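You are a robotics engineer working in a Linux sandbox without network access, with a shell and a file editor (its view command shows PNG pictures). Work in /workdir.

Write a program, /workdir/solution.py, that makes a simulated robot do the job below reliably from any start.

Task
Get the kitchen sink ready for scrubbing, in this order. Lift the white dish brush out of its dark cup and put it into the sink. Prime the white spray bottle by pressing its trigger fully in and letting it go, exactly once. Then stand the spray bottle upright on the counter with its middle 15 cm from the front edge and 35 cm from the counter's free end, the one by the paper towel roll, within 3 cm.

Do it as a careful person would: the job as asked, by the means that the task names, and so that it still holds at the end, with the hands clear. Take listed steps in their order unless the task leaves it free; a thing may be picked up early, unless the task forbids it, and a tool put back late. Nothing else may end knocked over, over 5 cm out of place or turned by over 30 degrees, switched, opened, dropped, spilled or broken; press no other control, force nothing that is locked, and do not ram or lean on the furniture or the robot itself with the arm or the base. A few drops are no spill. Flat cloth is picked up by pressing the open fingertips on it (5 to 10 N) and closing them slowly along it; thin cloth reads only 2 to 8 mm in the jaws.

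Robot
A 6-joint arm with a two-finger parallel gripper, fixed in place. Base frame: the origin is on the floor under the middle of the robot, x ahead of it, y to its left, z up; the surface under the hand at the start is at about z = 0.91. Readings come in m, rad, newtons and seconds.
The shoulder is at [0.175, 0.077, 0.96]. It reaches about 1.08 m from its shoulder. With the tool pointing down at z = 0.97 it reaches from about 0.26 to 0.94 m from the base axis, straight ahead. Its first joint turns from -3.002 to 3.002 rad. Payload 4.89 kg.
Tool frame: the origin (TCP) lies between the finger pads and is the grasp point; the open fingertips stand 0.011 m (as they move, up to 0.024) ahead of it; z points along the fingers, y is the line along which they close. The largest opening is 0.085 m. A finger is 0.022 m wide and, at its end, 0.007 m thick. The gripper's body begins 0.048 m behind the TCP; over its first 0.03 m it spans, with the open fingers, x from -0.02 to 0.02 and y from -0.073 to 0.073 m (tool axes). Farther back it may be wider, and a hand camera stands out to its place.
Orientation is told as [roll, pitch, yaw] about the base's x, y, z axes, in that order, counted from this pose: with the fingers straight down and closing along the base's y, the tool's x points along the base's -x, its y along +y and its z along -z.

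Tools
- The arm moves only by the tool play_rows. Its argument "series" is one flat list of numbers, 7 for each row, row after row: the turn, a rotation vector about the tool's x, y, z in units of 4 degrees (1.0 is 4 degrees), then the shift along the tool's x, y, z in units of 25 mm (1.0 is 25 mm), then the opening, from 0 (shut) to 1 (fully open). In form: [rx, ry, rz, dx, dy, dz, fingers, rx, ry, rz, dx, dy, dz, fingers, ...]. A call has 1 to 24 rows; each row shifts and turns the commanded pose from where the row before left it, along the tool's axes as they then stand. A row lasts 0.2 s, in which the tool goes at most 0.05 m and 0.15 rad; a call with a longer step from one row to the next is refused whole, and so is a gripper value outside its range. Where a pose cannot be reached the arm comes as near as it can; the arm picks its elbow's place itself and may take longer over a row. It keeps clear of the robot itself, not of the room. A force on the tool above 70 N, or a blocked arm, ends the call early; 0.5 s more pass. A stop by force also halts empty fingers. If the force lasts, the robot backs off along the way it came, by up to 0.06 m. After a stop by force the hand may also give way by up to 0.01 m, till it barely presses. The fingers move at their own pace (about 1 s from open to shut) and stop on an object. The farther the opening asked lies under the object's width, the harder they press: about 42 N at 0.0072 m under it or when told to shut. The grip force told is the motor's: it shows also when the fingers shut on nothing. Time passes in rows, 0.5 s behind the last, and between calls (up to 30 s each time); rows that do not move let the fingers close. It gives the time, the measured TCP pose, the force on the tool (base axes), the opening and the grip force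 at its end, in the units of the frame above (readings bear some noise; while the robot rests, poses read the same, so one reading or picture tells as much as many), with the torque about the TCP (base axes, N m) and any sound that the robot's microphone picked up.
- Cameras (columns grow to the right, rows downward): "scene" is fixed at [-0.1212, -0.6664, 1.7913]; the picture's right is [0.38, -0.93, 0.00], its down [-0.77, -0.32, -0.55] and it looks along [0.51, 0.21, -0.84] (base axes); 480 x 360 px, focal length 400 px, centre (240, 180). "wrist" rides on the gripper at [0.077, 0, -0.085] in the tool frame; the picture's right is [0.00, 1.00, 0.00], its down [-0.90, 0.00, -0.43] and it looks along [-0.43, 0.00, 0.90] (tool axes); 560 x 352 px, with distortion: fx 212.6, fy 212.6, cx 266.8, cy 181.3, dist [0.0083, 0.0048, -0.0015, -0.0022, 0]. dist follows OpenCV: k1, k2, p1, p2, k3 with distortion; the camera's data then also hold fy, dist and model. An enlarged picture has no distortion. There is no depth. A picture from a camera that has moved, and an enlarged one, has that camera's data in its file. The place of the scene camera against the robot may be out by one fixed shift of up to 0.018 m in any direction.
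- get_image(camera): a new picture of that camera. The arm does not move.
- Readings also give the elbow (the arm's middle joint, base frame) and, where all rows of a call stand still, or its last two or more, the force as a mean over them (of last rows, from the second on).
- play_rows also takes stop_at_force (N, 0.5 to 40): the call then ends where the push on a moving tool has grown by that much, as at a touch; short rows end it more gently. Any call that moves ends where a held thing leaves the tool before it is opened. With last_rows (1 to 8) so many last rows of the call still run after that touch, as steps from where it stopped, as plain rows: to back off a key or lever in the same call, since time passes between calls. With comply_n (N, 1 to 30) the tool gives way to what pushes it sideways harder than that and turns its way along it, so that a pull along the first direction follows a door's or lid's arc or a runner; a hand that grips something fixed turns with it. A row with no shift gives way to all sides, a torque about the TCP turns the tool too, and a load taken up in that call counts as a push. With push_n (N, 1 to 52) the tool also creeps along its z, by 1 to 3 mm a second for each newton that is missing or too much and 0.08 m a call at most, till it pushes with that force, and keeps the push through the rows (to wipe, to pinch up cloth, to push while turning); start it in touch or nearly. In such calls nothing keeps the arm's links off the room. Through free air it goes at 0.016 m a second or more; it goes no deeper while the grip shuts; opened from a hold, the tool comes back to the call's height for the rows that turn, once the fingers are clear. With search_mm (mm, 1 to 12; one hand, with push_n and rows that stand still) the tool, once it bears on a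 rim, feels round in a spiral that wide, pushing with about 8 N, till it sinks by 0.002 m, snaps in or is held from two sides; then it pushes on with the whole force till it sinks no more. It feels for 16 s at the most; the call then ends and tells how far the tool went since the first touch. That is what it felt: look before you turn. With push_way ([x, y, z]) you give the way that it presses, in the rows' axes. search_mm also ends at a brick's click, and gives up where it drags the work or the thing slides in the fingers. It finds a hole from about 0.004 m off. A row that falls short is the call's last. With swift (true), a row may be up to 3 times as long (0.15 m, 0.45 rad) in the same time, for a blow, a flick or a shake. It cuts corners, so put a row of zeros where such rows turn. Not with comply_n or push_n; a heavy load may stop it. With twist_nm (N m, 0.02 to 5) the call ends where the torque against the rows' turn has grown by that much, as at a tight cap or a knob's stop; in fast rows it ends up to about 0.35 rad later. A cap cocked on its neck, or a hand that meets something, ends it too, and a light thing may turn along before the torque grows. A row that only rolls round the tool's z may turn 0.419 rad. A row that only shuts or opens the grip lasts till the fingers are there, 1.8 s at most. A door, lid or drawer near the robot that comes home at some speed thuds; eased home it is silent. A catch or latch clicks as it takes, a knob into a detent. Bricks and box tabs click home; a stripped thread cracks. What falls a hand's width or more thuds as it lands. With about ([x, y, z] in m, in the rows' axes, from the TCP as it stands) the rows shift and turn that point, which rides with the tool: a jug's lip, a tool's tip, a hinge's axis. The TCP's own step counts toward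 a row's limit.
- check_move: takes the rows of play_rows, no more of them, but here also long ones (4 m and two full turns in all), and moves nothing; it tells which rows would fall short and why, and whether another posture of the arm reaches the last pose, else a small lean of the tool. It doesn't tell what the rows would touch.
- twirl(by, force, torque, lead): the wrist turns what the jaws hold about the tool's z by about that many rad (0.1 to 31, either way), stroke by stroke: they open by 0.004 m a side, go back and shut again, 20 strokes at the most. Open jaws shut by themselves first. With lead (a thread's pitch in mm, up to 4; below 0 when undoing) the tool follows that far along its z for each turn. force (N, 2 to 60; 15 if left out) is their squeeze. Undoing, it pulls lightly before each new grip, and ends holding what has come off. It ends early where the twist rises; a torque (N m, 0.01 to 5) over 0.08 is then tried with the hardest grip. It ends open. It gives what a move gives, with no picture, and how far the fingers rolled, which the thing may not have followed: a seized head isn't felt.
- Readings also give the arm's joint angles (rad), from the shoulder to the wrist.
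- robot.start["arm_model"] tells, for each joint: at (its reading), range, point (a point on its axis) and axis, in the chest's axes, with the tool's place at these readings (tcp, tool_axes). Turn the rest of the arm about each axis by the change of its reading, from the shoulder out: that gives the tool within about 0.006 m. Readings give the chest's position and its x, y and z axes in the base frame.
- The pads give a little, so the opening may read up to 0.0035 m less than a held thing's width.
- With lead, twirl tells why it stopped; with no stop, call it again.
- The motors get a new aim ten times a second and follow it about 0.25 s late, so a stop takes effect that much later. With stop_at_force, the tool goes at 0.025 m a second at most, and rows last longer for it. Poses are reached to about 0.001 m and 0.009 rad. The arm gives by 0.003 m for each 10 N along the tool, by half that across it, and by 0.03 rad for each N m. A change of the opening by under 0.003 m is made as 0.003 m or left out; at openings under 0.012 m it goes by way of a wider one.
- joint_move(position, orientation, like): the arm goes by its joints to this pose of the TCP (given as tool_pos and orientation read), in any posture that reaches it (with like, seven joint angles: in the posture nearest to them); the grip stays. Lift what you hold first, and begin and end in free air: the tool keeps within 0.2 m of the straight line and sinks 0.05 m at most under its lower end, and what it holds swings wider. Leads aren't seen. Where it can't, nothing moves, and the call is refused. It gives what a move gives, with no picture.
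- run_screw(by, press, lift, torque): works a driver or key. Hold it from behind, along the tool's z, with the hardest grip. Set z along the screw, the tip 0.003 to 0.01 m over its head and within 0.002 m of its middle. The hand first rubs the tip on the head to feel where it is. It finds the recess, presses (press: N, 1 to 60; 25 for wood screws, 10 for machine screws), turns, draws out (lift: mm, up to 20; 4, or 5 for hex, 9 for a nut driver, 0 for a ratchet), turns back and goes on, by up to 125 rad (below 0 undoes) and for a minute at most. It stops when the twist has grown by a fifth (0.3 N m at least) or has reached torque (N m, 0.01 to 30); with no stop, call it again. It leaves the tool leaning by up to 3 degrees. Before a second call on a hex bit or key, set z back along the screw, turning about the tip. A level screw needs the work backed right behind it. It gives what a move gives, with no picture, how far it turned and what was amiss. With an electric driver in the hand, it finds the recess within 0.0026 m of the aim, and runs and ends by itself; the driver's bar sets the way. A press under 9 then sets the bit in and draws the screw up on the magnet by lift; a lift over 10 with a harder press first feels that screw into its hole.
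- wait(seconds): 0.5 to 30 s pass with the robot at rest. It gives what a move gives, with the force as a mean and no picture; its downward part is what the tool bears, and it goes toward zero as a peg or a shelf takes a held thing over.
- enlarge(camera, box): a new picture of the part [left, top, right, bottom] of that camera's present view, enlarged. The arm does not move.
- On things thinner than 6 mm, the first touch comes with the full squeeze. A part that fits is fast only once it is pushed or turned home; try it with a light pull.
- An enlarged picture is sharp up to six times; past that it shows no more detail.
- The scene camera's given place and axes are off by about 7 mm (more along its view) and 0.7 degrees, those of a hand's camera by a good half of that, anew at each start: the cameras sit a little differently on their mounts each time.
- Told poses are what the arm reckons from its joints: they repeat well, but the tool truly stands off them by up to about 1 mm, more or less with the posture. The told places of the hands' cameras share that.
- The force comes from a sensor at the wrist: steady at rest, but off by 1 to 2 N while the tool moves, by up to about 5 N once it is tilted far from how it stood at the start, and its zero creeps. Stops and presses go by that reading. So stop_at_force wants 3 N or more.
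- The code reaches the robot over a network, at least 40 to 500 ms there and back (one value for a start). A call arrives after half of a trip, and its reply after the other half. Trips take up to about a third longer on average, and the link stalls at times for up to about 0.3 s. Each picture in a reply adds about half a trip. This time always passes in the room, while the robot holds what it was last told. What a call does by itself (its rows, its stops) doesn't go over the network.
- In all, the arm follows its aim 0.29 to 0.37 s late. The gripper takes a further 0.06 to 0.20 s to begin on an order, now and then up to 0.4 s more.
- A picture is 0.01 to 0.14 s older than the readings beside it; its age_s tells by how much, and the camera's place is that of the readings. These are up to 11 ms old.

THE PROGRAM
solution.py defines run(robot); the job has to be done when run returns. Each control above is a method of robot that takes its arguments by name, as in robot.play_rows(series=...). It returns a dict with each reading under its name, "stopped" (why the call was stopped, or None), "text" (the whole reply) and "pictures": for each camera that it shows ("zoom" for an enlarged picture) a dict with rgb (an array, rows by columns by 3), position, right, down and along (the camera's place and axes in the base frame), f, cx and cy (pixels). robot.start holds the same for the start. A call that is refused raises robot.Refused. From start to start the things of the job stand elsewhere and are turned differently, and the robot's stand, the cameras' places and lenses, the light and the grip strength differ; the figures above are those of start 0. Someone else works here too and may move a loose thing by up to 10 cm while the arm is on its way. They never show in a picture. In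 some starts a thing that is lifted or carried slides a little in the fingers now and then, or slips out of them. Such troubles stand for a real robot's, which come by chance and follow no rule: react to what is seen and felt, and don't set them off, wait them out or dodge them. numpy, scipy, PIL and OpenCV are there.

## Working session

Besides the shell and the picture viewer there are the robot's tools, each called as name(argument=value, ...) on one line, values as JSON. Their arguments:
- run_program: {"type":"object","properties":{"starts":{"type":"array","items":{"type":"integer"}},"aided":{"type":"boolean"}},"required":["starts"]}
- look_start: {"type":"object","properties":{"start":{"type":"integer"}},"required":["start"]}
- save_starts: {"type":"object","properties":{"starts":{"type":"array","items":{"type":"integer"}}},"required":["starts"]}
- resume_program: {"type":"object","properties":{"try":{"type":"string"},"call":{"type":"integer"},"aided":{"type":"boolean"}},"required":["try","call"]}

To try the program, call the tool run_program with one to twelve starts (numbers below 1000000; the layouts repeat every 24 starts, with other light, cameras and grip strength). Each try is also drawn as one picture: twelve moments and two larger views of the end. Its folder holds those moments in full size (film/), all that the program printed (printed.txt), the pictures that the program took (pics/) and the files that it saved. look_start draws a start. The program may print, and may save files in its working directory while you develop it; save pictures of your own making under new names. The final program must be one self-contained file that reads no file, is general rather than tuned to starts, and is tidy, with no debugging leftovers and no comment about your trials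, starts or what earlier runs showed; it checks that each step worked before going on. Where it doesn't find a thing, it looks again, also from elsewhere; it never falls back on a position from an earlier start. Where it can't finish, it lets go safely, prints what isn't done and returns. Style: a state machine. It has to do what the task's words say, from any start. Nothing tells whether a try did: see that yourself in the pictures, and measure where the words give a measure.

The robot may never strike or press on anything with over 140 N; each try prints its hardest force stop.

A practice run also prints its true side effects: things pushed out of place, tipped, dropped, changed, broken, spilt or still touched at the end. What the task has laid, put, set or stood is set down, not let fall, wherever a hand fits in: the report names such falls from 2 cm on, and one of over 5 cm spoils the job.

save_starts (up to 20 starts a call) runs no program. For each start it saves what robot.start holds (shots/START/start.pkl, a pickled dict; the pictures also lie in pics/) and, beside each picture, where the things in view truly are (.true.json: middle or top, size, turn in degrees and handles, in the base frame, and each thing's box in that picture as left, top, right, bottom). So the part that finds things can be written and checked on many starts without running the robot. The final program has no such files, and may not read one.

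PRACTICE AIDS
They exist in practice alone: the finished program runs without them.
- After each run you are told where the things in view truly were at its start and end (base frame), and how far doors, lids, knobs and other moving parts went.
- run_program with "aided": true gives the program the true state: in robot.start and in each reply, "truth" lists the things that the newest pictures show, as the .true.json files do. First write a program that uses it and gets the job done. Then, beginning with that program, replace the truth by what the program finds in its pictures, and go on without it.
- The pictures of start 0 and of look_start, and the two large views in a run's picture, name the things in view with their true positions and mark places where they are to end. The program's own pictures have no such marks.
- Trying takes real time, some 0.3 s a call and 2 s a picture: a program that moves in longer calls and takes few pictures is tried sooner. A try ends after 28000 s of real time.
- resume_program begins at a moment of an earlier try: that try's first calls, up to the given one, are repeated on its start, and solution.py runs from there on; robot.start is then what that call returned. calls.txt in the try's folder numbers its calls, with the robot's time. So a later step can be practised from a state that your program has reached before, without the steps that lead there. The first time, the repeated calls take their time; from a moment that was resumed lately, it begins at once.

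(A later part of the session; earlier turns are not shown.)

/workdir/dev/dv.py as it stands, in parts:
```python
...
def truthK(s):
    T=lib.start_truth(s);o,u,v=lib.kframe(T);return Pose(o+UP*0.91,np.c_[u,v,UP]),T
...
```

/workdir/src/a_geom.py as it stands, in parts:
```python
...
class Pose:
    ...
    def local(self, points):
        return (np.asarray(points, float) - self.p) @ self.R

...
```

```bash
cd /workdir && cat src/g_job.py; cat dev/hooks.py
```

```text
# ---------------------------------------------------------------- the job

BOTTLE_GOAL = np.array([0.15, -0.35, 0.0])  # in the kitchen's frame
STAND_OFF = 0.08                            # where an approach begins
AMPLE, TIGHT = 0.035, 0.008                 # clearances: more doesn't matter, less won't do
TRIES = 5                                   # for each of the job's steps
# Sides to look from: (angle from the counter's front toward its free end, angle above level).
SIDES = np.radians([(20, 30), (-65, 35), (0, 85), (55, 45), (-35, 60), (-10, 20)])


class State(enum.Enum):
    SURVEY = enum.auto()
    FIND_BRUSH = enum.auto()
    TAKE_BRUSH = enum.auto()
    LAY_BRUSH = enum.auto()
    CHECK_BRUSH = enum.auto()
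    FIND_BOTTLE = enum.auto()
    PRIME = enum.auto()
    TAKE_BOTTLE = enum.auto()
    STAND_BOTTLE = enum.auto()
    CHECK_BOTTLE = enum.auto()
    RECOVER = enum.auto()
    GIVE_UP = enum.auto()
    END = enum.auto()


class Step(enum.Enum):
    COUNTER = "finding the counter"
    BRUSH = "putting the brush into the sink"
    PRIME = "priming the spray bottle"
    STAND = "standing the spray bottle in its place"


class Job:
    """What is known of the room, and a method for each state that returns the next one."""

    def __init__(self, robot):
        self.hand = Hand(robot)
        self.arm = self.hand.arm
        self.rng = np.random.default_rng(0)
        self.views = [self.hand.as_view(picture) for picture in robot.start["pictures"].values()]
        self.kitchen = self.bottle = self.brush = self.cup = self.soap = None
        self.held = None  # the held thing's pose in the tool frame
        self.to_do = list(Step)
        self.setbacks = collections.Counter()

    # ---- keeping clear

    def things(self, without=()):
        shapes = {"bottle": (self.bottle, BOTTLE), "brush": (self.brush, BRUSH),
                  "cup": (self.cup, CUP), "soap": (self.soap, SOAP)}
        return [placed(pose, balls) for name, (pose, balls) in shapes.items()
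                if pose is not None and name not in without]

    def space(self, width=MAX_WIDTH, load=(), without=()):
        tool = np.vstack([hand_balls(width), *load])
        return Space(self.arm, self.kitchen, FURNITURE, self.things(without), tool)

    def above_clutter(self, tool):
        return Space(self.arm, self.kitchen, CLUTTER, [], tool)

    def way_to(self, goal, space):
        """A way through free air, over the top of the loose things if there is one, or None."""
        for spaces in ([space, self.above_clutter(space.tool)], [space]):
            for way in itertools.islice(routes(spaces, self.hand.pose, goal, self.rng), 3):
                if self.hand.can_follow(way):
                    return way
        return None

    def travel(self, goals, space=None, step=FAST):
        """Go to the first of these poses to which there is a way; returns its index."""
        for index, goal in enumerate(goals[:4]):
            way = self.way_to(goal, space or self.space())
            if way is not None:
                self.hand.go(way, step)
                return index
        raise Trouble("no clear way")

    def face(self, target, side, distance):
        """Bring the hand camera to look at a target, as nearly from this side as there is room."""
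        off = self.rng.normal(size=(400, 3)) * np.linspace(0, 0.5, 400)[:, None]
        ways = unit(heading(np.pi - side[0]) * np.cos(side[1]) + UP * np.sin(side[1]) + off)
        poses = [viewpoint(target + distance * self.kitchen.R @ way, target, self.rng.normal(size=3))
                 for way in ways]
        space = self.space()
        clear, q = space.clearance(*stacked(poses))
        clear = np.minimum(clear, self.above_clutter(space.tool).clearance(*stacked(poses))[0] + 0.015)
        cost = (np.linalg.norm(off, axis=1) + 20 * np.maximum(0.06 - clear, 0)
                + 0.12 * np.linalg.norm(q - self.arm.angles(self.hand.pose), axis=1))
        self.travel([poses[i] for i in np.argsort(cost) if clear[i] > 0.03])

    def back_off(self):
        """Draw the open hand back, along its fingers if there is room for that."""
        hand, space = self.hand, self.space(self.hand.width, without=["bottle", "brush"])
        here = hand.pose
        ends = [here.backed(STAND_OFF), here.backed(0.04).shifted(0.05 * UP), here.backed(0.04)]
        for end in ends:
            if space.least(here, end) > min(space.least(here) - 0.003, TIGHT):
                if hand.can_follow(straight(here, end)):
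                    return hand.move(end, 2 * SLOW)

    # ---- looking

    def look_round(self):
        self.views = [self.hand.view("scene"), self.hand.view()]
        self.note_things(self.views)

    def note_things(self, views):
        """Note roughly where the bottle and the soap stand; the later views count more."""
        for view in views:
            bottle, score = find_bottle([view], self.kitchen)
            if score > 0.5:
                self.bottle = bottle
            caps = (view.at_height(ray, COUNTER_HEIGHT + SOAP_CAP) for ray in view.blobs("green", 2))
            cap = next((cap for cap in caps if cap is not None and over_counter(self.kitchen, cap)), None)
            if cap is not None:
                self.soap = Pose(cap - SOAP_CAP * UP, np.eye(3))

    def close_views(self, spot, sides, distance, radius):
        views = []
        for side in sides:
            self.face(spot, side, distance)
            views.append(self.hand.close_view(spot, radius))
        return views

    def confirm_brush(self):
        view = self.hand.close_view(self.brush.p, 0.08)
        brush, _ = fit_brush([*self.views, view], self.brush, self.kitchen)
        score = Silhouette([view], BRUSH_PARTS, "purple", brush.p, 0.06).score(brush)
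        log("confirm brush", self, brush, score, [view])
        if score < 0.4 or brush.gap(self.brush)[0] > 0.015:
            raise Trouble("the brush isn't where it was")
        self.brush = brush

    def confirm_bottle(self):
        view = self.hand.close_view(self.bottle.world(BOTTLE_HEAD), 0.065)
        bottle, score = fit_bottle([view], self.bottle)
        log("confirm bottle", self, bottle, score, [view])
        shift, turned = bottle.gap(self.bottle)
        if score < 0.5 or shift > 0.018 or turned > 0.3:
            raise Trouble("the bottle isn't where it was")
        self.bottle = bottle

    # ---- the counter

    def survey(self):
        self.kitchen = find_kitchen(self.views)
        self.note_things(self.views)
        wrist_views = []
        for side in np.radians([(0, 72), (-40, 60), (30, 60), (0, 50)]):
            self.face(self.kitchen.world([0.16, -0.33, 0.0]), side, 0.55)
            wrist_views.append(self.hand.view())
            self.kitchen = refine_kitchen(wrist_views, self.kitchen)
            seen = edges_seen(wrist_views, self.kitchen)
            if min(seen["front"], seen["rim"]) < 0.3 or seen["end"] < 0.08:
                self.kitchen = find_kitchen(self.views + wrist_views)
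            elif len(wrist_views) > 1:
                log("kitchen", self, seen)
                self.views += wrist_views
                self.note_things(wrist_views)
                self.to_do.remove(Step.COUNTER)
                return State.FIND_BRUSH
        raise Trouble("the counter's edges weren't made out")

    # ---- the brush

    def find_brush(self):
        for sides in SIDES.reshape(-1, 2, 2):
            for spot in crossings(self.views, "purple", self.kitchen)[:1]:
                low = spot[2] < COUNTER_HEIGHT + CUP_HEIGHT
                views = self.close_views(spot, SIDES[[2, 4]] if low else sides, 0.45 if low else 0.3, 0.16)
                for spot in crossings(views, "purple", self.kitchen)[:1]:
                    brush, score = brush_at(views, spot, self.kitchen)
                    log("brush", self, brush, score, handle_score(views, brush), views)
                    if score > 1.0:
                        self.brush, self.views = brush, views
                        self.cup = cup_under(brush) or self.cup
                        return State.CHECK_BRUSH if self.in_sink(brush) else State.TAKE_BRUSH
            self.face(self.kitchen.world([0.25, -0.5, 0.0]), sides[0] + (0, 0.3), 0.6)
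            self.look_round()
        raise Trouble("the brush wasn't found")

    def in_sink(self, brush):
        return all(in_bowl(self.kitchen, p, -0.01) and p[2] < COUNTER_HEIGHT
                   for p in (brush.p, brush.world(on_handle(BRUSH_END))))

    def drawn_out(self, grasp):
        """Where a grasp gets to when the brush is drawn up till its tail is clear of the cup."""
        way = UP if cup_under(self.brush) is None else unit(UP - self.brush.R @ HANDLE_WAY)
        rise = COUNTER_HEIGHT + CUP_HEIGHT + 0.04 - self.brush.world(on_handle(BRUSH_END))[2]
        return grasp.shifted(way * rise / way[2])

    def places_in_sink(self, held):
        """Tool poses that lay the brush, held like this, on the sink's floor; (worth, pose), best first."""
        spots = self.kitchen.world([(x, y, SINK_FLOOR) for x in (0.17, 0.21, 0.27)
                                    for y in (-0.58, -0.63, -0.82)])
        poses, costs = [], []
        for brush in LYING_BRUSHES:
            tool = brush @ held.inverse()
            if tool.R[2, 2] < -0.7:
                for spot in spots:
                    if in_bowl(self.kitchen, spot + brush.world(on_handle(BRUSH_END)), 0.06):
                        poses.append(tool.shifted(spot))
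                        costs.append(brush.p[2] + 0.02 * np.linalg.norm(spot - self.brush.p))
        if not poses:
            return []
        p, R = stacked(poses)
        space = self.space(0.06, without=["brush"])
        low, q = space.clearance(p, R)
        clear = np.minimum(*(space.clearance(p + rise * UP, R)[0] for rise in (0.04, 0.1)))
        turning = np.linalg.norm(q - self.arm.angles(self.brush @ held.inverse()), axis=1)
        worth = np.minimum(clear, 0.045) - costs - 0.004 * turning
        return [(worth[i], poses[i]) for i in np.argsort(-worth) if low[i] > 0.002 and clear[i] > 0.02]

    def take_brush(self):
        hand, space = self.hand, self.space(without=["brush"])
        neighbours = Space(self.arm, self.kitchen, FURNITURE[:0], self.things(["brush", "cup"]), space.tool)
        options = []
        for grasp in brush_grasps(self.brush, self.kitchen):
            pose = self.brush @ grasp
            room = space.least(pose.backed(STAND_OFF), pose, self.drawn_out(pose))
            places = self.places_in_sink(grasp.inverse()) if room > TIGHT else []
            if places:
                apart = min(neighbours.least(pose.backed(STAND_OFF), pose), 0.12)
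                options.append((min(room, AMPLE) + 0.2 * apart + places[0][0], grasp))
        grasps = [grasp for _, grasp in sorted(options, key=lambda option: -option[0])]
        grasp = grasps[self.travel([(self.brush @ grasp).backed(STAND_OFF) for grasp in grasps])]
        log("grasp", self, self.brush @ grasp, len(grasps))
        self.confirm_brush()
        hand.move(self.brush @ grasp, SLOW, stop_at_force=TOUCH)
        self.confirm_brush()
        hand.grip(0.06, 0.045, 0.035, 0.025, 0, 0, 0)
        log("gripped", hand.width, hand.force)
        if not hand.holds():
            raise Trouble("the fingers missed the brush")
        self.held = grasp.inverse()
        hand.move(self.drawn_out(hand.pose), SLOW, stop_at_force=2 * TOUCH)
        return State.LAY_BRUSH

    def lay_brush(self):
        hand = self.hand
        places = [pose for _, pose in self.places_in_sink(self.held)[::3]]
        carrying = self.space(hand.width, [placed(self.held, BRUSH)], without=["brush"])
        place = places[self.travel([pose.shifted(0.08 * UP) for pose in places], carrying, CAREFUL)]
        log("place", self, place)
        hand.lower(0.05, SLOW)
        hand.lower(hand.pose.p[2] - place.p[2] + 0.02, CREEP)
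        log("touched", hand.pose.p[2] - place.p[2], hand.force, hand.width)
        if not hand.holds() or hand.pose.p[2] > place.p[2] + 0.035:
            raise Trouble("the brush didn't get to the sink's floor")
        self.brush = hand.pose @ self.held
        self.release(0.06)
        return State.CHECK_BRUSH

    def check_brush(self):
        middle = self.brush.world(on_handle(0.08))
        views = self.close_views(middle, SIDES[[2, 4]], 0.42, 0.16)
        brush, score = brush_near(views, self.brush, self.kitchen)
        log("laid brush", self, brush, score, handle_score(views, brush), views)
        if handle_score(views, brush) < 0.5 or not self.in_sink(brush):
            raise Trouble("the brush isn't seen in the sink")
        self.brush = brush
        self.to_do.remove(Step.BRUSH)
        return State.FIND_BOTTLE

    # ---- the bottle

    def find_bottle(self):
        for sides in SIDES.reshape(-1, 2, 2):
            if self.bottle is not None:
                views = self.close_views(self.bottle.world(BOTTLE_HEAD), sides[::-1], 0.27, 0.12)
                bottle, score = find_bottle(views, self.kitchen)
                log("bottle", self, bottle, score, views)
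                if score > 0.55:
                    self.bottle = bottle
                    return State.PRIME if Step.PRIME in self.to_do else State.TAKE_BOTTLE
            self.face(self.kitchen.world([0.15, -0.25, 0.1]), sides[0] + (0, 0.3), 0.5)
            self.look_round()
        raise Trouble("the bottle wasn't found")

    def standing(self):
        """The bottle's pose, with its base put level with the counter's top."""
        return Pose([*self.bottle.p[:2], COUNTER_HEIGHT], self.bottle.R)

    def reach_bottle(self, grasps, *then):
        """Bring the open fingers to the first of the grasps with room, also for the shifts that follow."""
        hand, space = self.hand, self.space(without=["bottle"])

        def room(grasp):
            pose = self.standing() @ grasp
            return min(space.least(pose.backed(STAND_OFF), pose, *map(pose.shifted, then)), AMPLE)

        grasps = [grasp for grasp in sorted(grasps, key=lambda g: -room(g)) if room(grasp) > TIGHT]
        grasp = grasps[self.travel([(self.standing() @ grasp).backed(STAND_OFF) for grasp in grasps])]
        log("grasp", self, self.standing() @ grasp, room(grasp))
        for _ in range(2):
            self.confirm_bottle()
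            hand.move(self.standing() @ grasp, SLOW, stop_at_force=TOUCH)
        return grasp

    def prime(self):
        """Squeeze trigger and neck together; the hand follows their middle, so the bottle stays put."""
        hand = self.hand
        self.reach_bottle(trigger_grasps())
        widths = [0.078, 0.071, 0.065, 0.061, 0.057, 0.053, 0.049]
        stroke = [hand.pose.shifted(self.bottle.R[:, 0] * np.clip((width - TRIGGER_OUT) / 2, -0.006, 0))
                  for width in widths]
        hand.play(stroke + stroke[-1:] * 5, widths + [0.04, 0, 0, 0, 0])
        pressed = abs(hand.width - TRIGGER_IN) < 0.005
        log("pressed", hand.width, hand.force)
        if pressed:
            self.to_do.remove(Step.PRIME)
        hand.play(stroke[::-1] + stroke[:1], widths[::-1] + [MAX_WIDTH])
        if not pressed:
            raise Trouble("the trigger didn't go in")
        self.back_off()
        self.confirm_bottle()
        return State.TAKE_BOTTLE

    def take_bottle(self):
        hand = self.hand
        shift = self.kitchen.world(BOTTLE_GOAL) - self.standing().p
        grasp = self.reach_bottle(bottle_grasps(), shift, shift + STAND_OFF * UP)
        hand.grip(0.06, 0.045, 0.035, 0.028, 0.022, 0, 0, 0)
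        log("gripped", hand.width, hand.force)
        if not 0.018 < hand.width < 0.036:
            raise Trouble("the fingers missed the bottle")
        self.held = grasp.inverse()
        return State.STAND_BOTTLE

    def stand_bottle(self):
        hand, lift = self.hand, 0.018
        place = hand.pose.shifted(self.kitchen.world(BOTTLE_GOAL) - (hand.pose @ self.held).p)
        hand.move(hand.pose.shifted(lift * UP), SLOW)
        log("lifted", hand.width, hand.force)
        hand.move(place.shifted(lift * UP), SLOW, stop_at_force=TOUCH)
        if not hand.lower(lift + 0.015, CREEP) or not hand.holds():
            raise Trouble("the bottle didn't come to stand")
        log("touched", hand.pose.p[2] - place.p[2], hand.force, hand.width)
        self.bottle = hand.pose @ self.held
        self.release(0.05)
        return State.CHECK_BOTTLE

    def check_bottle(self):
        self.face(self.bottle.world(BOTTLE_HEAD), SIDES[0], 0.3)
        self.confirm_bottle()
        if np.linalg.norm((self.kitchen.local(self.bottle.p) - BOTTLE_GOAL)[:2]) > 0.012:
            raise Trouble("the bottle stands beside its place")
        self.to_do.remove(Step.STAND)
        return State.END

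    # ---- letting go and starting over

    def release(self, opening):
        """Open slowly from a thing that is set down, and leave it."""
        self.hand.grip(*np.linspace(self.hand.width, max(opening, self.hand.width), 8))
        self.held = None
        self.back_off()
        self.hand.grip(MAX_WIDTH)

    def let_go(self):
        """Set down what is held, right where it is, and get the hand free."""
        if self.held is not None and self.hand.holds():
            self.hand.lower(self.hand.pose.p[2] - ground(self.kitchen, self.hand.pose.p), CREEP)
        self.release(MAX_WIDTH if self.hand.width > 0.04 else 0.06)

    def recover(self):
        step = self.to_do[0]
        if step is Step.COUNTER:
            return State.SURVEY
        if step is Step.BRUSH and self.held is not None and self.hand.holds():
            self.hand.move(self.hand.pose.shifted(0.03 * UP), SLOW)
            return State.LAY_BRUSH
        self.let_go()
        self.look_round()
        return State.FIND_BRUSH if step is Step.BRUSH else State.FIND_BOTTLE

    def give_up(self):
        print("Not done: " + "; ".join(step.value for step in self.to_do) + ".")
        with contextlib.suppress(Trouble):
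            self.let_go()
        return State.END

    def advance(self, state):
        """Run one state; a setback leads to another try at the step, while tries are left."""
        try:
            return getattr(self, state.name.lower())()
        except Trouble as trouble:
            step = self.to_do[0]
            print(f"While {step.value}: {trouble}")
            self.setbacks[step] += 1
            return State.RECOVER if self.setbacks[step] < TRIES else State.GIVE_UP


def run(robot):
    job, state = Job(robot), State.SURVEY
    while state is not State.END:
        log("STATE", state.name)
        state = job.advance(state)

# ======== development hooks
import sys; sys.path.insert(0,'/workdir/dev')
_n=[0]; _t0=time.process_time()
_oldinit=View.__init__
def _init(self,picture,balls):
    _oldinit(self,picture,balls); self.rgb=picture['rgb']
View.__init__=_init
def _draw(v,pose,parts,mask):
    im=v.rgb.copy()
    im[cv2.morphologyEx(v.masks[mask].astype(np.uint8),cv2.MORPH_GRADIENT,np.ones((2,2)))>0]=(255,255,0)
    if pose is not None:
        for P,l in parts: cv2.polylines(im,[cv2.convexHull(np.rint(v.project(pose.world(P))).astype(np.int32))],True,(0,255,0) if l==2 else (0,160,160))
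    return im
_HP=[(np.vstack([on_handle(a)+ring(12)@axes(HANDLE_WAY,X).T*HANDLE_RADIUS for a in ab]),0) for ab in((0,WHITE_END),(WHITE_END,BRUSH_END))]
import lib as _lib
_T={};_K=[None]
_oldread=Hand.read
def _read(self,reply):
    _oldread(self,reply)
    if _K[0] is None:
        for s in range(24):
            st=pickle.load(open(f'/workdir/shots/{s}/start.pkl','rb'))
            if np.linalg.norm(np.subtract(st['tool_pos'],reply['tool_pos']))<0.002 and np.linalg.norm(st['pictures']['scene']['position']-np.array(reply['pictures']['scene']['position']))<0.1:
                _T.update(_lib.start_truth(s));o,u,v=_lib.kframe(_T);_K[0]=Pose(o+UP*0.91,np.c_[u,v,UP])
        if _K[0] is None: _K[0]=False
    if 'truth' in reply: _T.update(_lib.truth(reply))
Hand.read=_read
def log(tag,*a):
    out=[];job=None;pose=None
    if tag=='peek':
        a[0].hand.view('scene');a[0].hand.view();return
    for x in a:
        if isinstance(x,Job): job=x
        elif isinstance(x,Pose):
            pose=x;L=(_K[0] or job.kitchen).inverse()@x
            if 'bottle' in tag:
                e=np.round(-x.local(_T['spray bottle']['centre'])*1000+(2,0,135)).astype(int).tolist() if _T else ''
                out.append(f"{np.round(L.p[:2],3).tolist()} yaw {np.degrees(np.arctan2(L.R[0,0],-L.R[1,0])):.0f} e{e}")
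            else: out.append(f"{np.round(L.p,3).tolist()} x{np.round(L.R[:,0],2).tolist()} z{np.round(L.R[:,2],2).tolist()}".replace(' ',''))
        elif isinstance(x,list) and x and isinstance(x[0],View):
            for v in x:
                _n[0]+=1
                br='brush' in tag
                cv2.imwrite(f'ov{_n[0]:02d}.jpg',_draw(v,pose,BRUSH_PARTS+_HP if br else BOTTLE_PARTS,'purple' if br else 'orange')[...,::-1])
        elif isinstance(x,(float,np.floating)): out.append(f'{x:.3f}')
        elif isinstance(x,np.ndarray): out.append(str(np.round(x,2).tolist()))
        elif isinstance(x,dict): out.append(str({k:round(float(v),2) for k,v in x.items()}))
        else: out.append(str(x))
    if tag=='kitchen' and _K[0]: out.append(f'goal err {np.round((_K[0].local(job.kitchen.world(BOTTLE_GOAL))-BOTTLE_GOAL)*1000,1)}')
    if tag=='STATE': return
    print(tag,*out)
```

```bash
cd /workdir && ls runs/018_start0 runs/018_start9 && cat runs/018_start0/printed.txt | head -40; cat runs/018_start9/printed.txt | head -60; cat dev/lib.py dev/dv.py dev/mont.py
```

```text
runs/018_start0:
calls.txt
film
film.png
ov01.jpg
ov02.jpg
ov03.jpg
ov04.jpg
pics
printed.txt
solution.py

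runs/018_start9:
calls.txt
film
film.png
ov01.jpg
ov02.jpg
ov03.jpg
ov04.jpg
ov05.jpg
ov06.jpg
ov07.jpg
ov08.jpg
ov09.jpg
ov10.jpg
ov11.jpg
ov12.jpg
ov13.jpg
ov14.jpg
pics
printed.txt
solution.py
kitchen {'front': 0.74, 'end': 0.32, 'rim': 1.01} goal err [-4.3 -4.6  0. ]
brush [0.276,-0.4,0.22]x[-0.94,0.27,-0.2]z[-0.24,-0.13,0.96] 1.638 0.729
grasp [0.27,-0.404,0.222]x[0.06,-0.44,-0.89]z[0.33,0.86,-0.4] 12
confirm brush [0.275,-0.4,0.221]x[-0.94,0.26,-0.2]z[-0.24,-0.12,0.96] 0.774
confirm brush [0.274,-0.401,0.225]x[-0.94,0.27,-0.2]z[-0.24,-0.13,0.96] 0.370
While putting the brush into the sink: the brush isn't where it was
Traceback (most recent call last):
  File "solution.py", line 1256, in run
    state = job.advance(state)
  File "solution.py", line 1244, in advance
    return getattr(self, state.name.lower())()
           ~~~~~~~~~~~~~~~~~~~~~~~~~~~~~~~~~^^
  File "solution.py", line 1231, in recover
    self.let_go()
    ~~~~~~~~~~~^^
  File "solution.py", line 1222, in let_go
    self.release(MAX_WIDTH if self.hand.width > 0.04 else 0.06)
    ~~~~~~~~~~~~^^^^^^^^^^^^^^^^^^^^^^^^^^^^^^^^^^^^^^^^^^^^^^^
  File "solution.py", line 1213, in release
    self.hand.grip(*np.linspace(self.hand.width, max(opening, self.hand.width), 8))
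    ~~~~~~~~~~~~~~^^^^^^^^^^^^^^^^^^^^^^^^^^^^^^^^^^^^^^^^^^^^^^^^^^^^^^^^^^^^^^^^^
  File "solution.py", line 792, in grip
    self.play([self.pose] * len(openings), openings)
    ~~~~~~~~~^^^^^^^^^^^^^^^^^^^^^^^^^^^^^^^^^^^^^^^
  File "solution.py", line 751, in play
    reply = self.robot.play_rows(series=self.series(poses, openings), **options)
Refused: 1.0011764705882351 is not a number from 0 to 1
kitchen {'front': 0.74, 'end': 0.28, 'rim': 1.31} goal err [-1.5 -7.4  0. ]
brush [0.272,-0.399,0.226]x[-0.95,0.24,-0.2]z[-0.23,-0.14,0.96] 1.658 0.758
grasp [0.267,-0.403,0.227]x[0.07,-0.44,-0.9]z[0.3,0.87,-0.4] 12
confirm brush [0.272,-0.398,0.227]x[-0.95,0.25,-0.19]z[-0.23,-0.13,0.96] 0.836
confirm brush [0.272,-0.398,0.228]x[-0.95,0.24,-0.2]z[-0.23,-0.13,0.96] 0.514
gripped 0.032 [0.7, -0.3, 4.4]
place [0.267,-0.632,-0.131]x[-0.54,-0.73,0.42]z[-0.04,-0.48,-0.88]
touched 0.008 [-0.6, 0.0, 1.6] 0.032
laid brush [0.27,-0.636,-0.129]x[-0.82,0.47,-0.32]z[0.43,0.88,0.19] 1.902 0.977
bottle [0.046, -0.186] yaw -1 e[-2, -1, 3] 0.714
grasp [0.044,-0.201,0.193]x[-0.7,0.01,-0.71]z[0.71,-0.01,-0.7] 0.035
confirm bottle [0.055, -0.186] yaw 0 e[-2, 8, 2] 0.821
confirm bottle [0.056, -0.185] yaw -11 e[-4, 6, 7] 0.848
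pressed 0.048 [0.8, 0.1, 2.8]
confirm bottle [0.056, -0.183] yaw -8 e[-2, 7, 2] 0.814
grasp [0.056,-0.183,0.254]x[-0.14,-0.99,0.0]z[0.0,0.0,-1.0] 0.035
confirm bottle [0.046, -0.18] yaw -7 e[-3, -3, -12] 0.774
confirm bottle [0.046, -0.179] yaw -8 e[-5, -3, -7] 0.846
gripped 0.024 [0.6, -0.8, 0.5]
lifted 0.024 [0.3, -0.2, -8.7]
touched -0.000 [0.9, -0.5, -6.2] 0.024
confirm bottle [0.165, -0.366] yaw -9 e[3, 14, -5] 0.820
While standing the spray bottle in its place: the bottle stands beside its place
Traceback (most recent call last):
  File "solution.py", line 1256, in run
    state = job.advance(state)
  File "solution.py", line 1244, in advance
    return getattr(self, state.name.lower())()
           ~~~~~~~~~~~~~~~~~~~~~~~~~~~~~~~~~^^
  File "solution.py", line 1231, in recover
    self.let_go()
    ~~~~~~~~~~~^^
  File "solution.py", line 1222, in let_go
    self.release(MAX_WIDTH if self.hand.width > 0.04 else 0.06)
    ~~~~~~~~~~~~^^^^^^^^^^^^^^^^^^^^^^^^^^^^^^^^^^^^^^^^^^^^^^^
  File "solution.py", line 1213, in release
    self.hand.grip(*np.linspace(self.hand.width, max(opening, self.hand.width), 8))
    ~~~~~~~~~~~~~~^^^^^^^^^^^^^^^^^^^^^^^^^^^^^^^^^^^^^^^^^^^^^^^^^^^^^^^^^^^^^^^^^
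  File "solution.py", line 792, in grip
    self.play([self.pose] * len(openings), openings)
    ~~~~~~~~~^^^^^^^^^^^^^^^^^^^^^^^^^^^^^^^^^^^^^^^
  File "solution.py", line 751, in play
    reply = self.robot.play_rows(series=self.series(poses, openings), **options)
Refused: 1.0035294117647058 is not a number from 0 to 1
import numpy as np, pickle, json
from scipy.spatial.transform import Rotation as Rot
R0=np.diag([-1.,1,-1])
def unit(v): v=np.asarray(v,float); return v/np.linalg.norm(v)
def pose(r): return np.array(r['tool_pos']), Rot.from_euler('xyz',r['orientation']).as_matrix()@R0
def euler(R): return Rot.from_matrix(R@R0.T).as_euler('xyz')
def frame(z,x=None,y=None):
    z=unit(z)
    if x is not None:
        x=unit(np.asarray(x)-z*np.dot(x,z)); y=np.cross(z,x)
    else:
        y=unit(np.asarray(y)-z*np.dot(y,z)); x=np.cross(y,z)
    return np.column_stack([x,y,z])
class Arm:
    def __init__(s,start):
        m=start['arm_model']; idx=[0,1,3,4,5,6]
        s.idx=idx
        c=np.array(start['chest position'])
        s.q0=np.array(m['at'])[idx]; s.rng=np.array(m['range'])[idx]
        s.pt=np.array(m['point'])[idx]+c; s.ax=np.array([unit(m['axis'][i]) for i in idx])
        s.tcp=np.array(m['tcp'])+c; s.R=Rot.from_matrix(np.array(m['tool_axes']).T).as_matrix()
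    def fk(s,q):
        R=np.eye(3);t=np.zeros(3);P=[];A=[]
        for i in range(6):
            P.append(R@s.pt[i]+t);A.append(R@s.ax[i])
            Q=Rot.from_rotvec(s.ax[i]*(q[i]-s.q0[i])).as_matrix()
            t=t+R@(s.pt[i]-Q@s.pt[i]);R=R@Q
        return R@s.tcp+t,R@s.R,np.array(P),np.array(A)
    def ik(s,p,R,q):
        q=np.array(q,float)
        for _ in range(100):
            pp,RR,P,A=s.fk(q)
            e=np.r_[p-pp,0.3*Rot.from_matrix(R@RR.T).as_rotvec()]
            if np.linalg.norm(e)<2e-4: return q
            J=np.vstack([np.cross(A,pp-P).T,0.3*A.T])
            d=J.T@np.linalg.solve(J@J.T+1e-4*np.eye(6),e)
            q=np.clip(q+d*min(1,0.3/np.abs(d).max()),s.rng[:,0],s.rng[:,1])
        return None
class Bot:
    def __init__(s,robot):
        s.r=robot; s.last=robot.start; s.open=1.0
        s.arm=Arm(robot.start) if 'arm_model' in robot.start else None
    def rows(s,p0,Ra,p1,Rb,step=0.04,astep=0.13,n=None):
        rv=Rot.from_matrix(Ra.T@Rb).as_rotvec()
        n=n or max(1,int(np.ceil(max(np.linalg.norm(p1-p0)/step,np.linalg.norm(rv)/astep))))
        out=[];R=Ra
        for i in range(n):
            out.append([*(rv/n/np.radians(4)),*(R.T@(p1-p0)/n/0.025),s.open])
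            R=R@Rot.from_rotvec(rv/n).as_matrix()
        return out
    def go(s,p,R=None,step=0.04,astep=0.13,**kw):
        p0,Ra=pose(s.last); R=Ra if R is None else R
        rows=s.rows(p0,Ra,np.array(p,float),R,step,astep)
        for i in range(0,len(rows),24):
            s.last=s.r.play_rows(series=[float(x) for r in rows[i:i+24] for x in r],**kw)
            if s.last['stopped']: print('STOP',s.last['stopped']);break
        p1,R1=pose(s.last)
        print('go',np.round(p,3),'err',np.round((p1-p)*1000,1),np.round(np.degrees(Rot.from_matrix(R1@R.T).magnitude()),2),'q',s.last['joint angles'],'F',s.last['contact_force'],'w',s.last['width'])
        if 'out of reach' in s.last['text']: print(s.last['text']); raise SystemExit
        return s.last
    def grip(s,o,n=1,**kw):
        s.open=o
        s.last=s.r.play_rows(series=[0,0,0,0,0,0,o]*n,**kw); 
        print('grip',o,'w',s.last['width'],'ff',s.last['finger_force'],'F',s.last['contact_force'],s.last['ft_torque'])
        return s.last
def truth(r): return {t['name']:t for t in (r['truth']['things'] if isinstance(r['truth'],dict) else r['truth'])}
def project(c,P):
    d=np.asarray(P,float)-c['position']; z=d@c['along']
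    x=d@c['right']/z;y=d@c['down']/z
    if 'dist' in c:
        k1,k2,p1,p2,k3=c['dist'];r2=x*x+y*y;g=1+k1*r2+k2*r2**2+k3*r2**3
        x,y=x*g+2*p1*x*y+p2*(r2+2*x*x),y*g+p1*(r2+2*y*y)+2*p2*x*y
    return np.stack([c['cx']+c['f']*x,c['cy']+c.get('fy',c['f'])*y],-1)
Z=np.array([0,0,1.])
CAM=np.array([0.077,0,-0.085]); CA=unit([-0.43,0,0.90])
def look_pose(cam,target,xhint):
    """tool pose so that wrist cam at cam looks at target"""
    a=unit(np.asarray(target)-cam); C=frame(a,x=xhint)
    T=frame(CA,x=[1,0,0]); R=C@T.T
    return cam-R@CAM,R
def zoom_at(robot,P,half,camera='wrist',c=None):
    c=c or robot.get_image(camera=camera)['pictures'][camera]
    x,y=project(c,P); h,w=c['rgb'].shape[:2]
    hw=half*w/h
    return robot.enlarge(camera=camera,box=[int(max(0,x-hw)),int(max(0,y-half)),int(min(w,x+hw)),int(min(h,y+half))])['pictures']['zoom']
def loadpic(path):
    from PIL import Image
    c={k:(np.array(v) if isinstance(v,list) else v) for k,v in json.load(open(path+'.json')).items()}
    c['rgb']=np.array(Image.open(path+'.png').convert('RGB')); return c
def ortho(c,o,ex,ey,w,h,res):
    import cv2
    gx,gy=np.meshgrid(np.arange(w)*res,np.arange(h)*res)
    P=np.asarray(o)+gx[...,None]*ex+gy[...,None]*ey
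    uv=project(c,P).astype(np.float32)
    return cv2.remap(c['rgb'],uv[...,0],uv[...,1],cv2.INTER_CUBIC)
def start_truth(s):
    T={}
    for c in('scene','wrist'):
        for t in json.load(open(f'/workdir/shots/{s%24}/pics/000_{c}.true.json'))['things']: T[t['name']]=t
    return T
def kframe(T):
    y=np.radians(T['kitchen sink']['yaw']);u=np.array([np.cos(y),np.sin(y),0]);v=np.array([-u[1],u[0],0])
    o=np.array(T['kitchen sink']['centre'])-u*0.28+v*0.725;o[2]=0
    return o,u,v
def grid(c,o,ex,x0,x1,z0,z1,res,ey=Z,step=1):
    import cv2
    w=int(round((x1-x0)/res));h=int(round((z1-z0)/res))
    im=ortho(c,o+ex*x0+ey*z1,ex,-ey,w,h,res).copy(); g=im.copy()
    for x in np.arange(np.ceil(x0*100/step)*step,x1*100,step):
        px=int((x/100-x0)/res); cv2.line(g,(px,0),(px,h),(0,160,255),1); cv2.putText(im,'%d'%x,(px+1,10),0,0.35,(0,255,0));cv2.putText(g,'%d'%x,(px+1,10),0,0.35,(0,255,0))
    for z in np.arange(np.ceil(z0*100/step)*step,z1*100,step):
        py=int((z1-z/100)/res); cv2.line(g,(0,py),(w,py),(0,160,255),1); cv2.putText(im,'%d'%z,(0,py-1),0,0.35,(0,255,0));cv2.putText(g,'%d'%z,(0,py-1),0,0.35,(0,255,0))
    return cv2.addWeighted(im,0.5,g,0.5,0)
def ray(c,uv):
    import cv2
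    uv=np.asarray(uv,float); sh=uv.shape[:-1]
    Km=np.array([[c['f'],0,c['cx']],[0,c.get('fy',c['f']),c['cy']],[0,0,1]])
    n=cv2.undistortPoints(uv.reshape(-1,1,2),Km,np.array(c.get('dist',np.zeros(5)),float)).reshape(*sh,2)
    d=n[...,:1]*c['right']+n[...,1:]*c['down']+c['along']
    return d/np.linalg.norm(d,axis=-1,keepdims=True)
def tri(obs):
    A=np.zeros((3,3));b=np.zeros(3)
    for c,uv in obs:
        d=ray(c,uv);M=np.eye(3)-np.outer(d,d);A+=M;b+=M@c['position']
    return np.linalg.solve(A,b)
import sys; sys.path.insert(0,'/workdir/dev')
from core import *
import lib
def truthK(s):
    T=lib.start_truth(s);o,u,v=lib.kframe(T);return Pose(o+UP*0.91,np.c_[u,v,UP]),T
def mkview(path,width=0.085):
    c=lib.loadpic(path);C=Pose(c['position'],np.column_stack([c[k] for k in('right','down','along')]))
    T=Pose(CAMERA_AT,np.column_stack([[0,1,0],[-0.903,0,-0.43],CAMERA_ALONG]))
    balls=placed(C@T.inverse(),hand_balls(width)) if 'scene' not in path and c['position'][2]<1.495 else []
    v=View(c,balls);v.rgb=c['rgb'];return v
def draw(v,pose,parts,extra=None,mask=None,hid=True):
    im=v.rgb.copy()
    if mask: im[cv2.morphologyEx(v.masks[mask].astype(np.uint8),cv2.MORPH_GRADIENT,np.ones((2,2)))>0]=(255,255,0)
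    if hid: im[cv2.morphologyEx(v.open,cv2.MORPH_GRADIENT,np.ones((2,2)))>0]=(0,100,255)
    if pose is not None:
        for P,l in parts: cv2.polylines(im,[cv2.convexHull(np.rint(v.project(pose.world(P))).astype(np.int32))],True,(0,255,0) if l==2 else (0,160,160))
    return im
HP=[(np.vstack([on_handle(a)+ring(12)@axes(HANDLE_WAY,np.array([1.,0,0])).T*HANDLE_RADIUS for a in ab]),0) for ab in((0,WHITE_END),(WHITE_END,BRUSH_END))]
def sheet(ims,cols=3,out='dev/m.png',scale=1):
    h=max(i.shape[0] for i in ims);w=max(i.shape[1] for i in ims);M=np.zeros((h*((len(ims)+cols-1)//cols),w*cols,3),np.uint8)
    for k,i in enumerate(ims): M[k//cols*h:k//cols*h+i.shape[0],k%cols*w:k%cols*w+i.shape[1]]=i
    if scale!=1: M=cv2.resize(M,None,fx=scale,fy=scale,interpolation=cv2.INTER_AREA)
    cv2.imwrite(out,M[...,::-1])
def desc(K,P):
    L=K.inverse()@P;return f"p={np.round(L.p,4)} x={np.round(L.R[:,0],3)} z={np.round(L.R[:,2],3)}"
import sys,glob
from PIL import Image,ImageDraw
def mont(files,out,cols=3,scale=1.0,rot=0):
    ims=[Image.open(f).convert('RGB').rotate(rot,expand=True) for f in files]
    w=max(i.size[0] for i in ims);h=max(i.size[1] for i in ims)
    M=Image.new('RGB',(w*cols,h*((len(ims)+cols-1)//cols)))
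    for k,(i,f) in enumerate(zip(ims,files)):
        ImageDraw.Draw(i).text((3,3),'/'.join(f.split('/')[-3::2]),fill=(0,255,0))
        M.paste(i,(k%cols*w,k//cols*h))
    if scale!=1: M=M.resize((int(M.size[0]*scale),int(M.size[1]*scale)),Image.LANCZOS)
    M.save(out)
if __name__=='__main__':
    mont(sys.argv[5:],sys.argv[1],int(sys.argv[2]),float(sys.argv[3]),int(sys.argv[4]))
```

View /workdir/runs/018_start0/ov04.jpg

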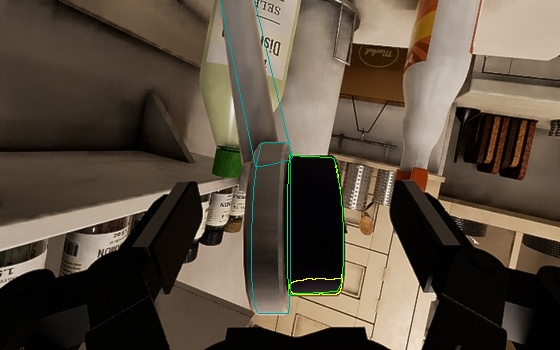

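View /workdir/start0/pics/000_scene.png

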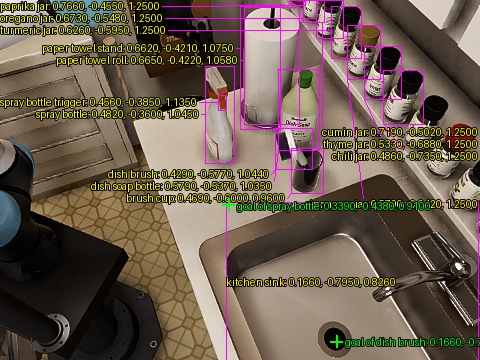

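```bash
cd /workdir && cat > dev/lay.py <<'E'
from dv import *
for s in range(24):
    K,T=truthK(s)
    out=f"{s:2d} base@{np.round(K.local([0,0,0.91])[:2],2)} yaw {np.degrees(np.arctan2(K.R[1,0],K.R[0,0])):.0f} "
    for n in('spray bottle','brush cup','dish brush','dish soap bottle'):
        if n in T: out+=f"| {n[:6]} {np.round(K.local(T[n]['centre'])[:2],3)} {(T[n].get('yaw',0)-np.degrees(np.arctan2(K.R[1,0],K.R[0,0]))+180)%360-180:.0f} "
    print(out)
E
python3 dev/lay.py; cat runs/018_start9/calls.txt | cut -c1-150 | tail -45
```

```text
 0 base@[-0.4  -0.28] yaw -45 | spray  [ 0.196 -0.194] 90 | brush  [ 0.356 -0.373] 0 | dish b [ 0.312 -0.385] -101 | dish s [ 0.39  -0.251] -30 
 1 base@[-0.4  -0.23] yaw -45 | spray  [ 0.103 -0.18 ] 90 | dish b [ 0.312 -0.385] -101 
 2 base@[-0.4  -0.23] yaw -45 | spray  [ 0.172 -0.2  ] 90 | dish b [ 0.312 -0.385] -101 
 3 base@[-0.4  -0.23] yaw -45 | spray  [ 0.214 -0.176] 90 | brush  [ 0.356 -0.372] 0 | dish b [ 0.312 -0.385] -101 | dish s [ 0.388 -0.251] -30 
 4 base@[-0.4  -0.23] yaw -45 | spray  [ 0.189 -0.171] 90 | brush  [ 0.356 -0.372] 0 | dish b [ 0.312 -0.385] -101 | dish s [ 0.388 -0.251] -30 
 5 base@[-0.4  -0.23] yaw 0 | spray  [ 0.184 -0.186] 90 | brush  [ 0.356 -0.373] 0 | dish b [ 0.312 -0.385] -101 | dish s [ 0.389 -0.25 ] -30 
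 6 base@[-0.4  -0.28] yaw -45 | spray  [ 0.134 -0.2  ] 90 | dish b [ 0.312 -0.385] -101 | dish s [ 0.39  -0.251] -30 
 7 base@[-0.4  -0.28] yaw -45 | spray  [ 0.136 -0.196] 90 | brush  [ 0.356 -0.373] 0 | dish b [ 0.313 -0.384] -101 | dish s [ 0.389 -0.25 ] -30 
 8 base@[-0.4  -0.28] yaw -45 | spray  [ 0.21  -0.193] 90 | brush  [ 0.356 -0.373] 0 | dish b [ 0.313 -0.384] -101 
 9 base@[-0.4  -0.28] yaw 0 | spray  [ 0.047 -0.19 ] 90 | brush  [ 0.356 -0.373] 0 | dish b [ 0.312 -0.385] -101 | dish s [ 0.389 -0.25 ] -30 
10 base@[-0.4  -0.23] yaw -45 | spray  [ 0.093 -0.171] 90 | dish b [ 0.312 -0.385] -101 
11 base@[-0.4  -0.18] yaw -45 | spray  [ 0.182 -0.174] 90 | brush  [ 0.356 -0.373] 0 | dish b [ 0.312 -0.385] -101 | dish s [ 0.388 -0.251] -30 
12 base@[-0.4  -0.18] yaw -45 | spray  [ 0.2   -0.176] 90 | brush  [ 0.356 -0.373] 0 | dish b [ 0.312 -0.385] -101 | dish s [ 0.388 -0.251] -30 
13 base@[-0.35 -0.18] yaw -45 | spray  [ 0.159 -0.193] 90 | dish b [ 0.313 -0.384] -101 
14 base@[-0.4  -0.18] yaw -45 | spray  [ 0.143 -0.169] 90 | dish b [ 0.312 -0.385] -101 | dish s [ 0.388 -0.251] -30 
15 base@[-0.4  -0.28] yaw -45 | spray  [ 0.18  -0.167] 90 | brush  [ 0.356 -0.373] 0 | dish b [ 0.313 -0.384] -101 
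16 base@[-0.4  -0.23] yaw -45 | spray  [ 0.11  -0.166] 90 | dish b [ 0.312 -0.385] -101 
17 base@[-0.4  -0.23] yaw -45 | spray  [ 0.093 -0.19 ] 90 | dish b [ 0.312 -0.385] -101 | dish s [ 0.388 -0.251] -30 
18 base@[-0.4  -0.28] yaw -45 | spray  [ 0.188 -0.195] 90 | dish b [ 0.313 -0.384] -101 
19 base@[-0.4  -0.23] yaw 0 | spray  [ 0.158 -0.202] 90 | brush  [ 0.356 -0.373] 0 | dish b [ 0.312 -0.385] -101 | dish s [ 0.389 -0.25 ] -30 
20 base@[-0.4  -0.18] yaw -45 | spray  [ 0.217 -0.169] 90 | brush  [ 0.356 -0.373] 0 | dish b [ 0.312 -0.385] -101 
21 base@[-0.35 -0.28] yaw -45 | spray  [ 0.165 -0.166] 90 | dish b [ 0.312 -0.385] -101 | dish s [ 0.388 -0.251] -30 
22 base@[-0.4  -0.23] yaw -45 | spray  [ 0.167 -0.195] 90 | dish b [ 0.312 -0.385] -101 
23 base@[-0.4  -0.28] yaw -45 | spray  [ 0.221 -0.177] 90 | dish b [ 0.313 -0.384] -101 | dish s [ 0.389 -0.25 ] -30 
27 56.4 s play_rows
28 56.4 s check_move
29 59.1 s play_rows
30 60.3 s play_rows
31 60.7 s check_move
32 63.2 s play_rows
33 63.2 s enlarge
34 63.4 s check_move
35 64.8 s play_rows
36 64.9 s enlarge
37 67.7 s check_move
38 71.5 s play_rows
39 71.6 s enlarge
40 71.8 s check_move
41 75.0 s play_rows
42 75.1 s enlarge
43 75.5 s check_move
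44 77.4 s play_rows
45 77.4 s enlarge
46 82.0 s play_rows
47 82.1 s enlarge
48 85.5 s play_rows
49 89.1 s play_rows
50 92.0 s play_rows
51 92.0 s check_move
52 94.7 s play_rows
53 94.7 s enlarge
54 95.2 s check_move
55 98.9 s play_rows
56 98.9 s enlarge
57 103.5 s play_rows
58 103.6 s enlarge
59 104.7 s play_rows
60 108.8 s play_rows
61 110.4 s play_rows
62 115.9 s play_rows
63 120.2 s play_rows
64 123.3 s play_rows
65 126.2 s play_rows
66 126.2 s check_move
67 128.9 s play_rows
68 130.3 s play_rows
69 130.5 s check_move
70 133.9 s play_rows
71 134.0 s enlarge
```

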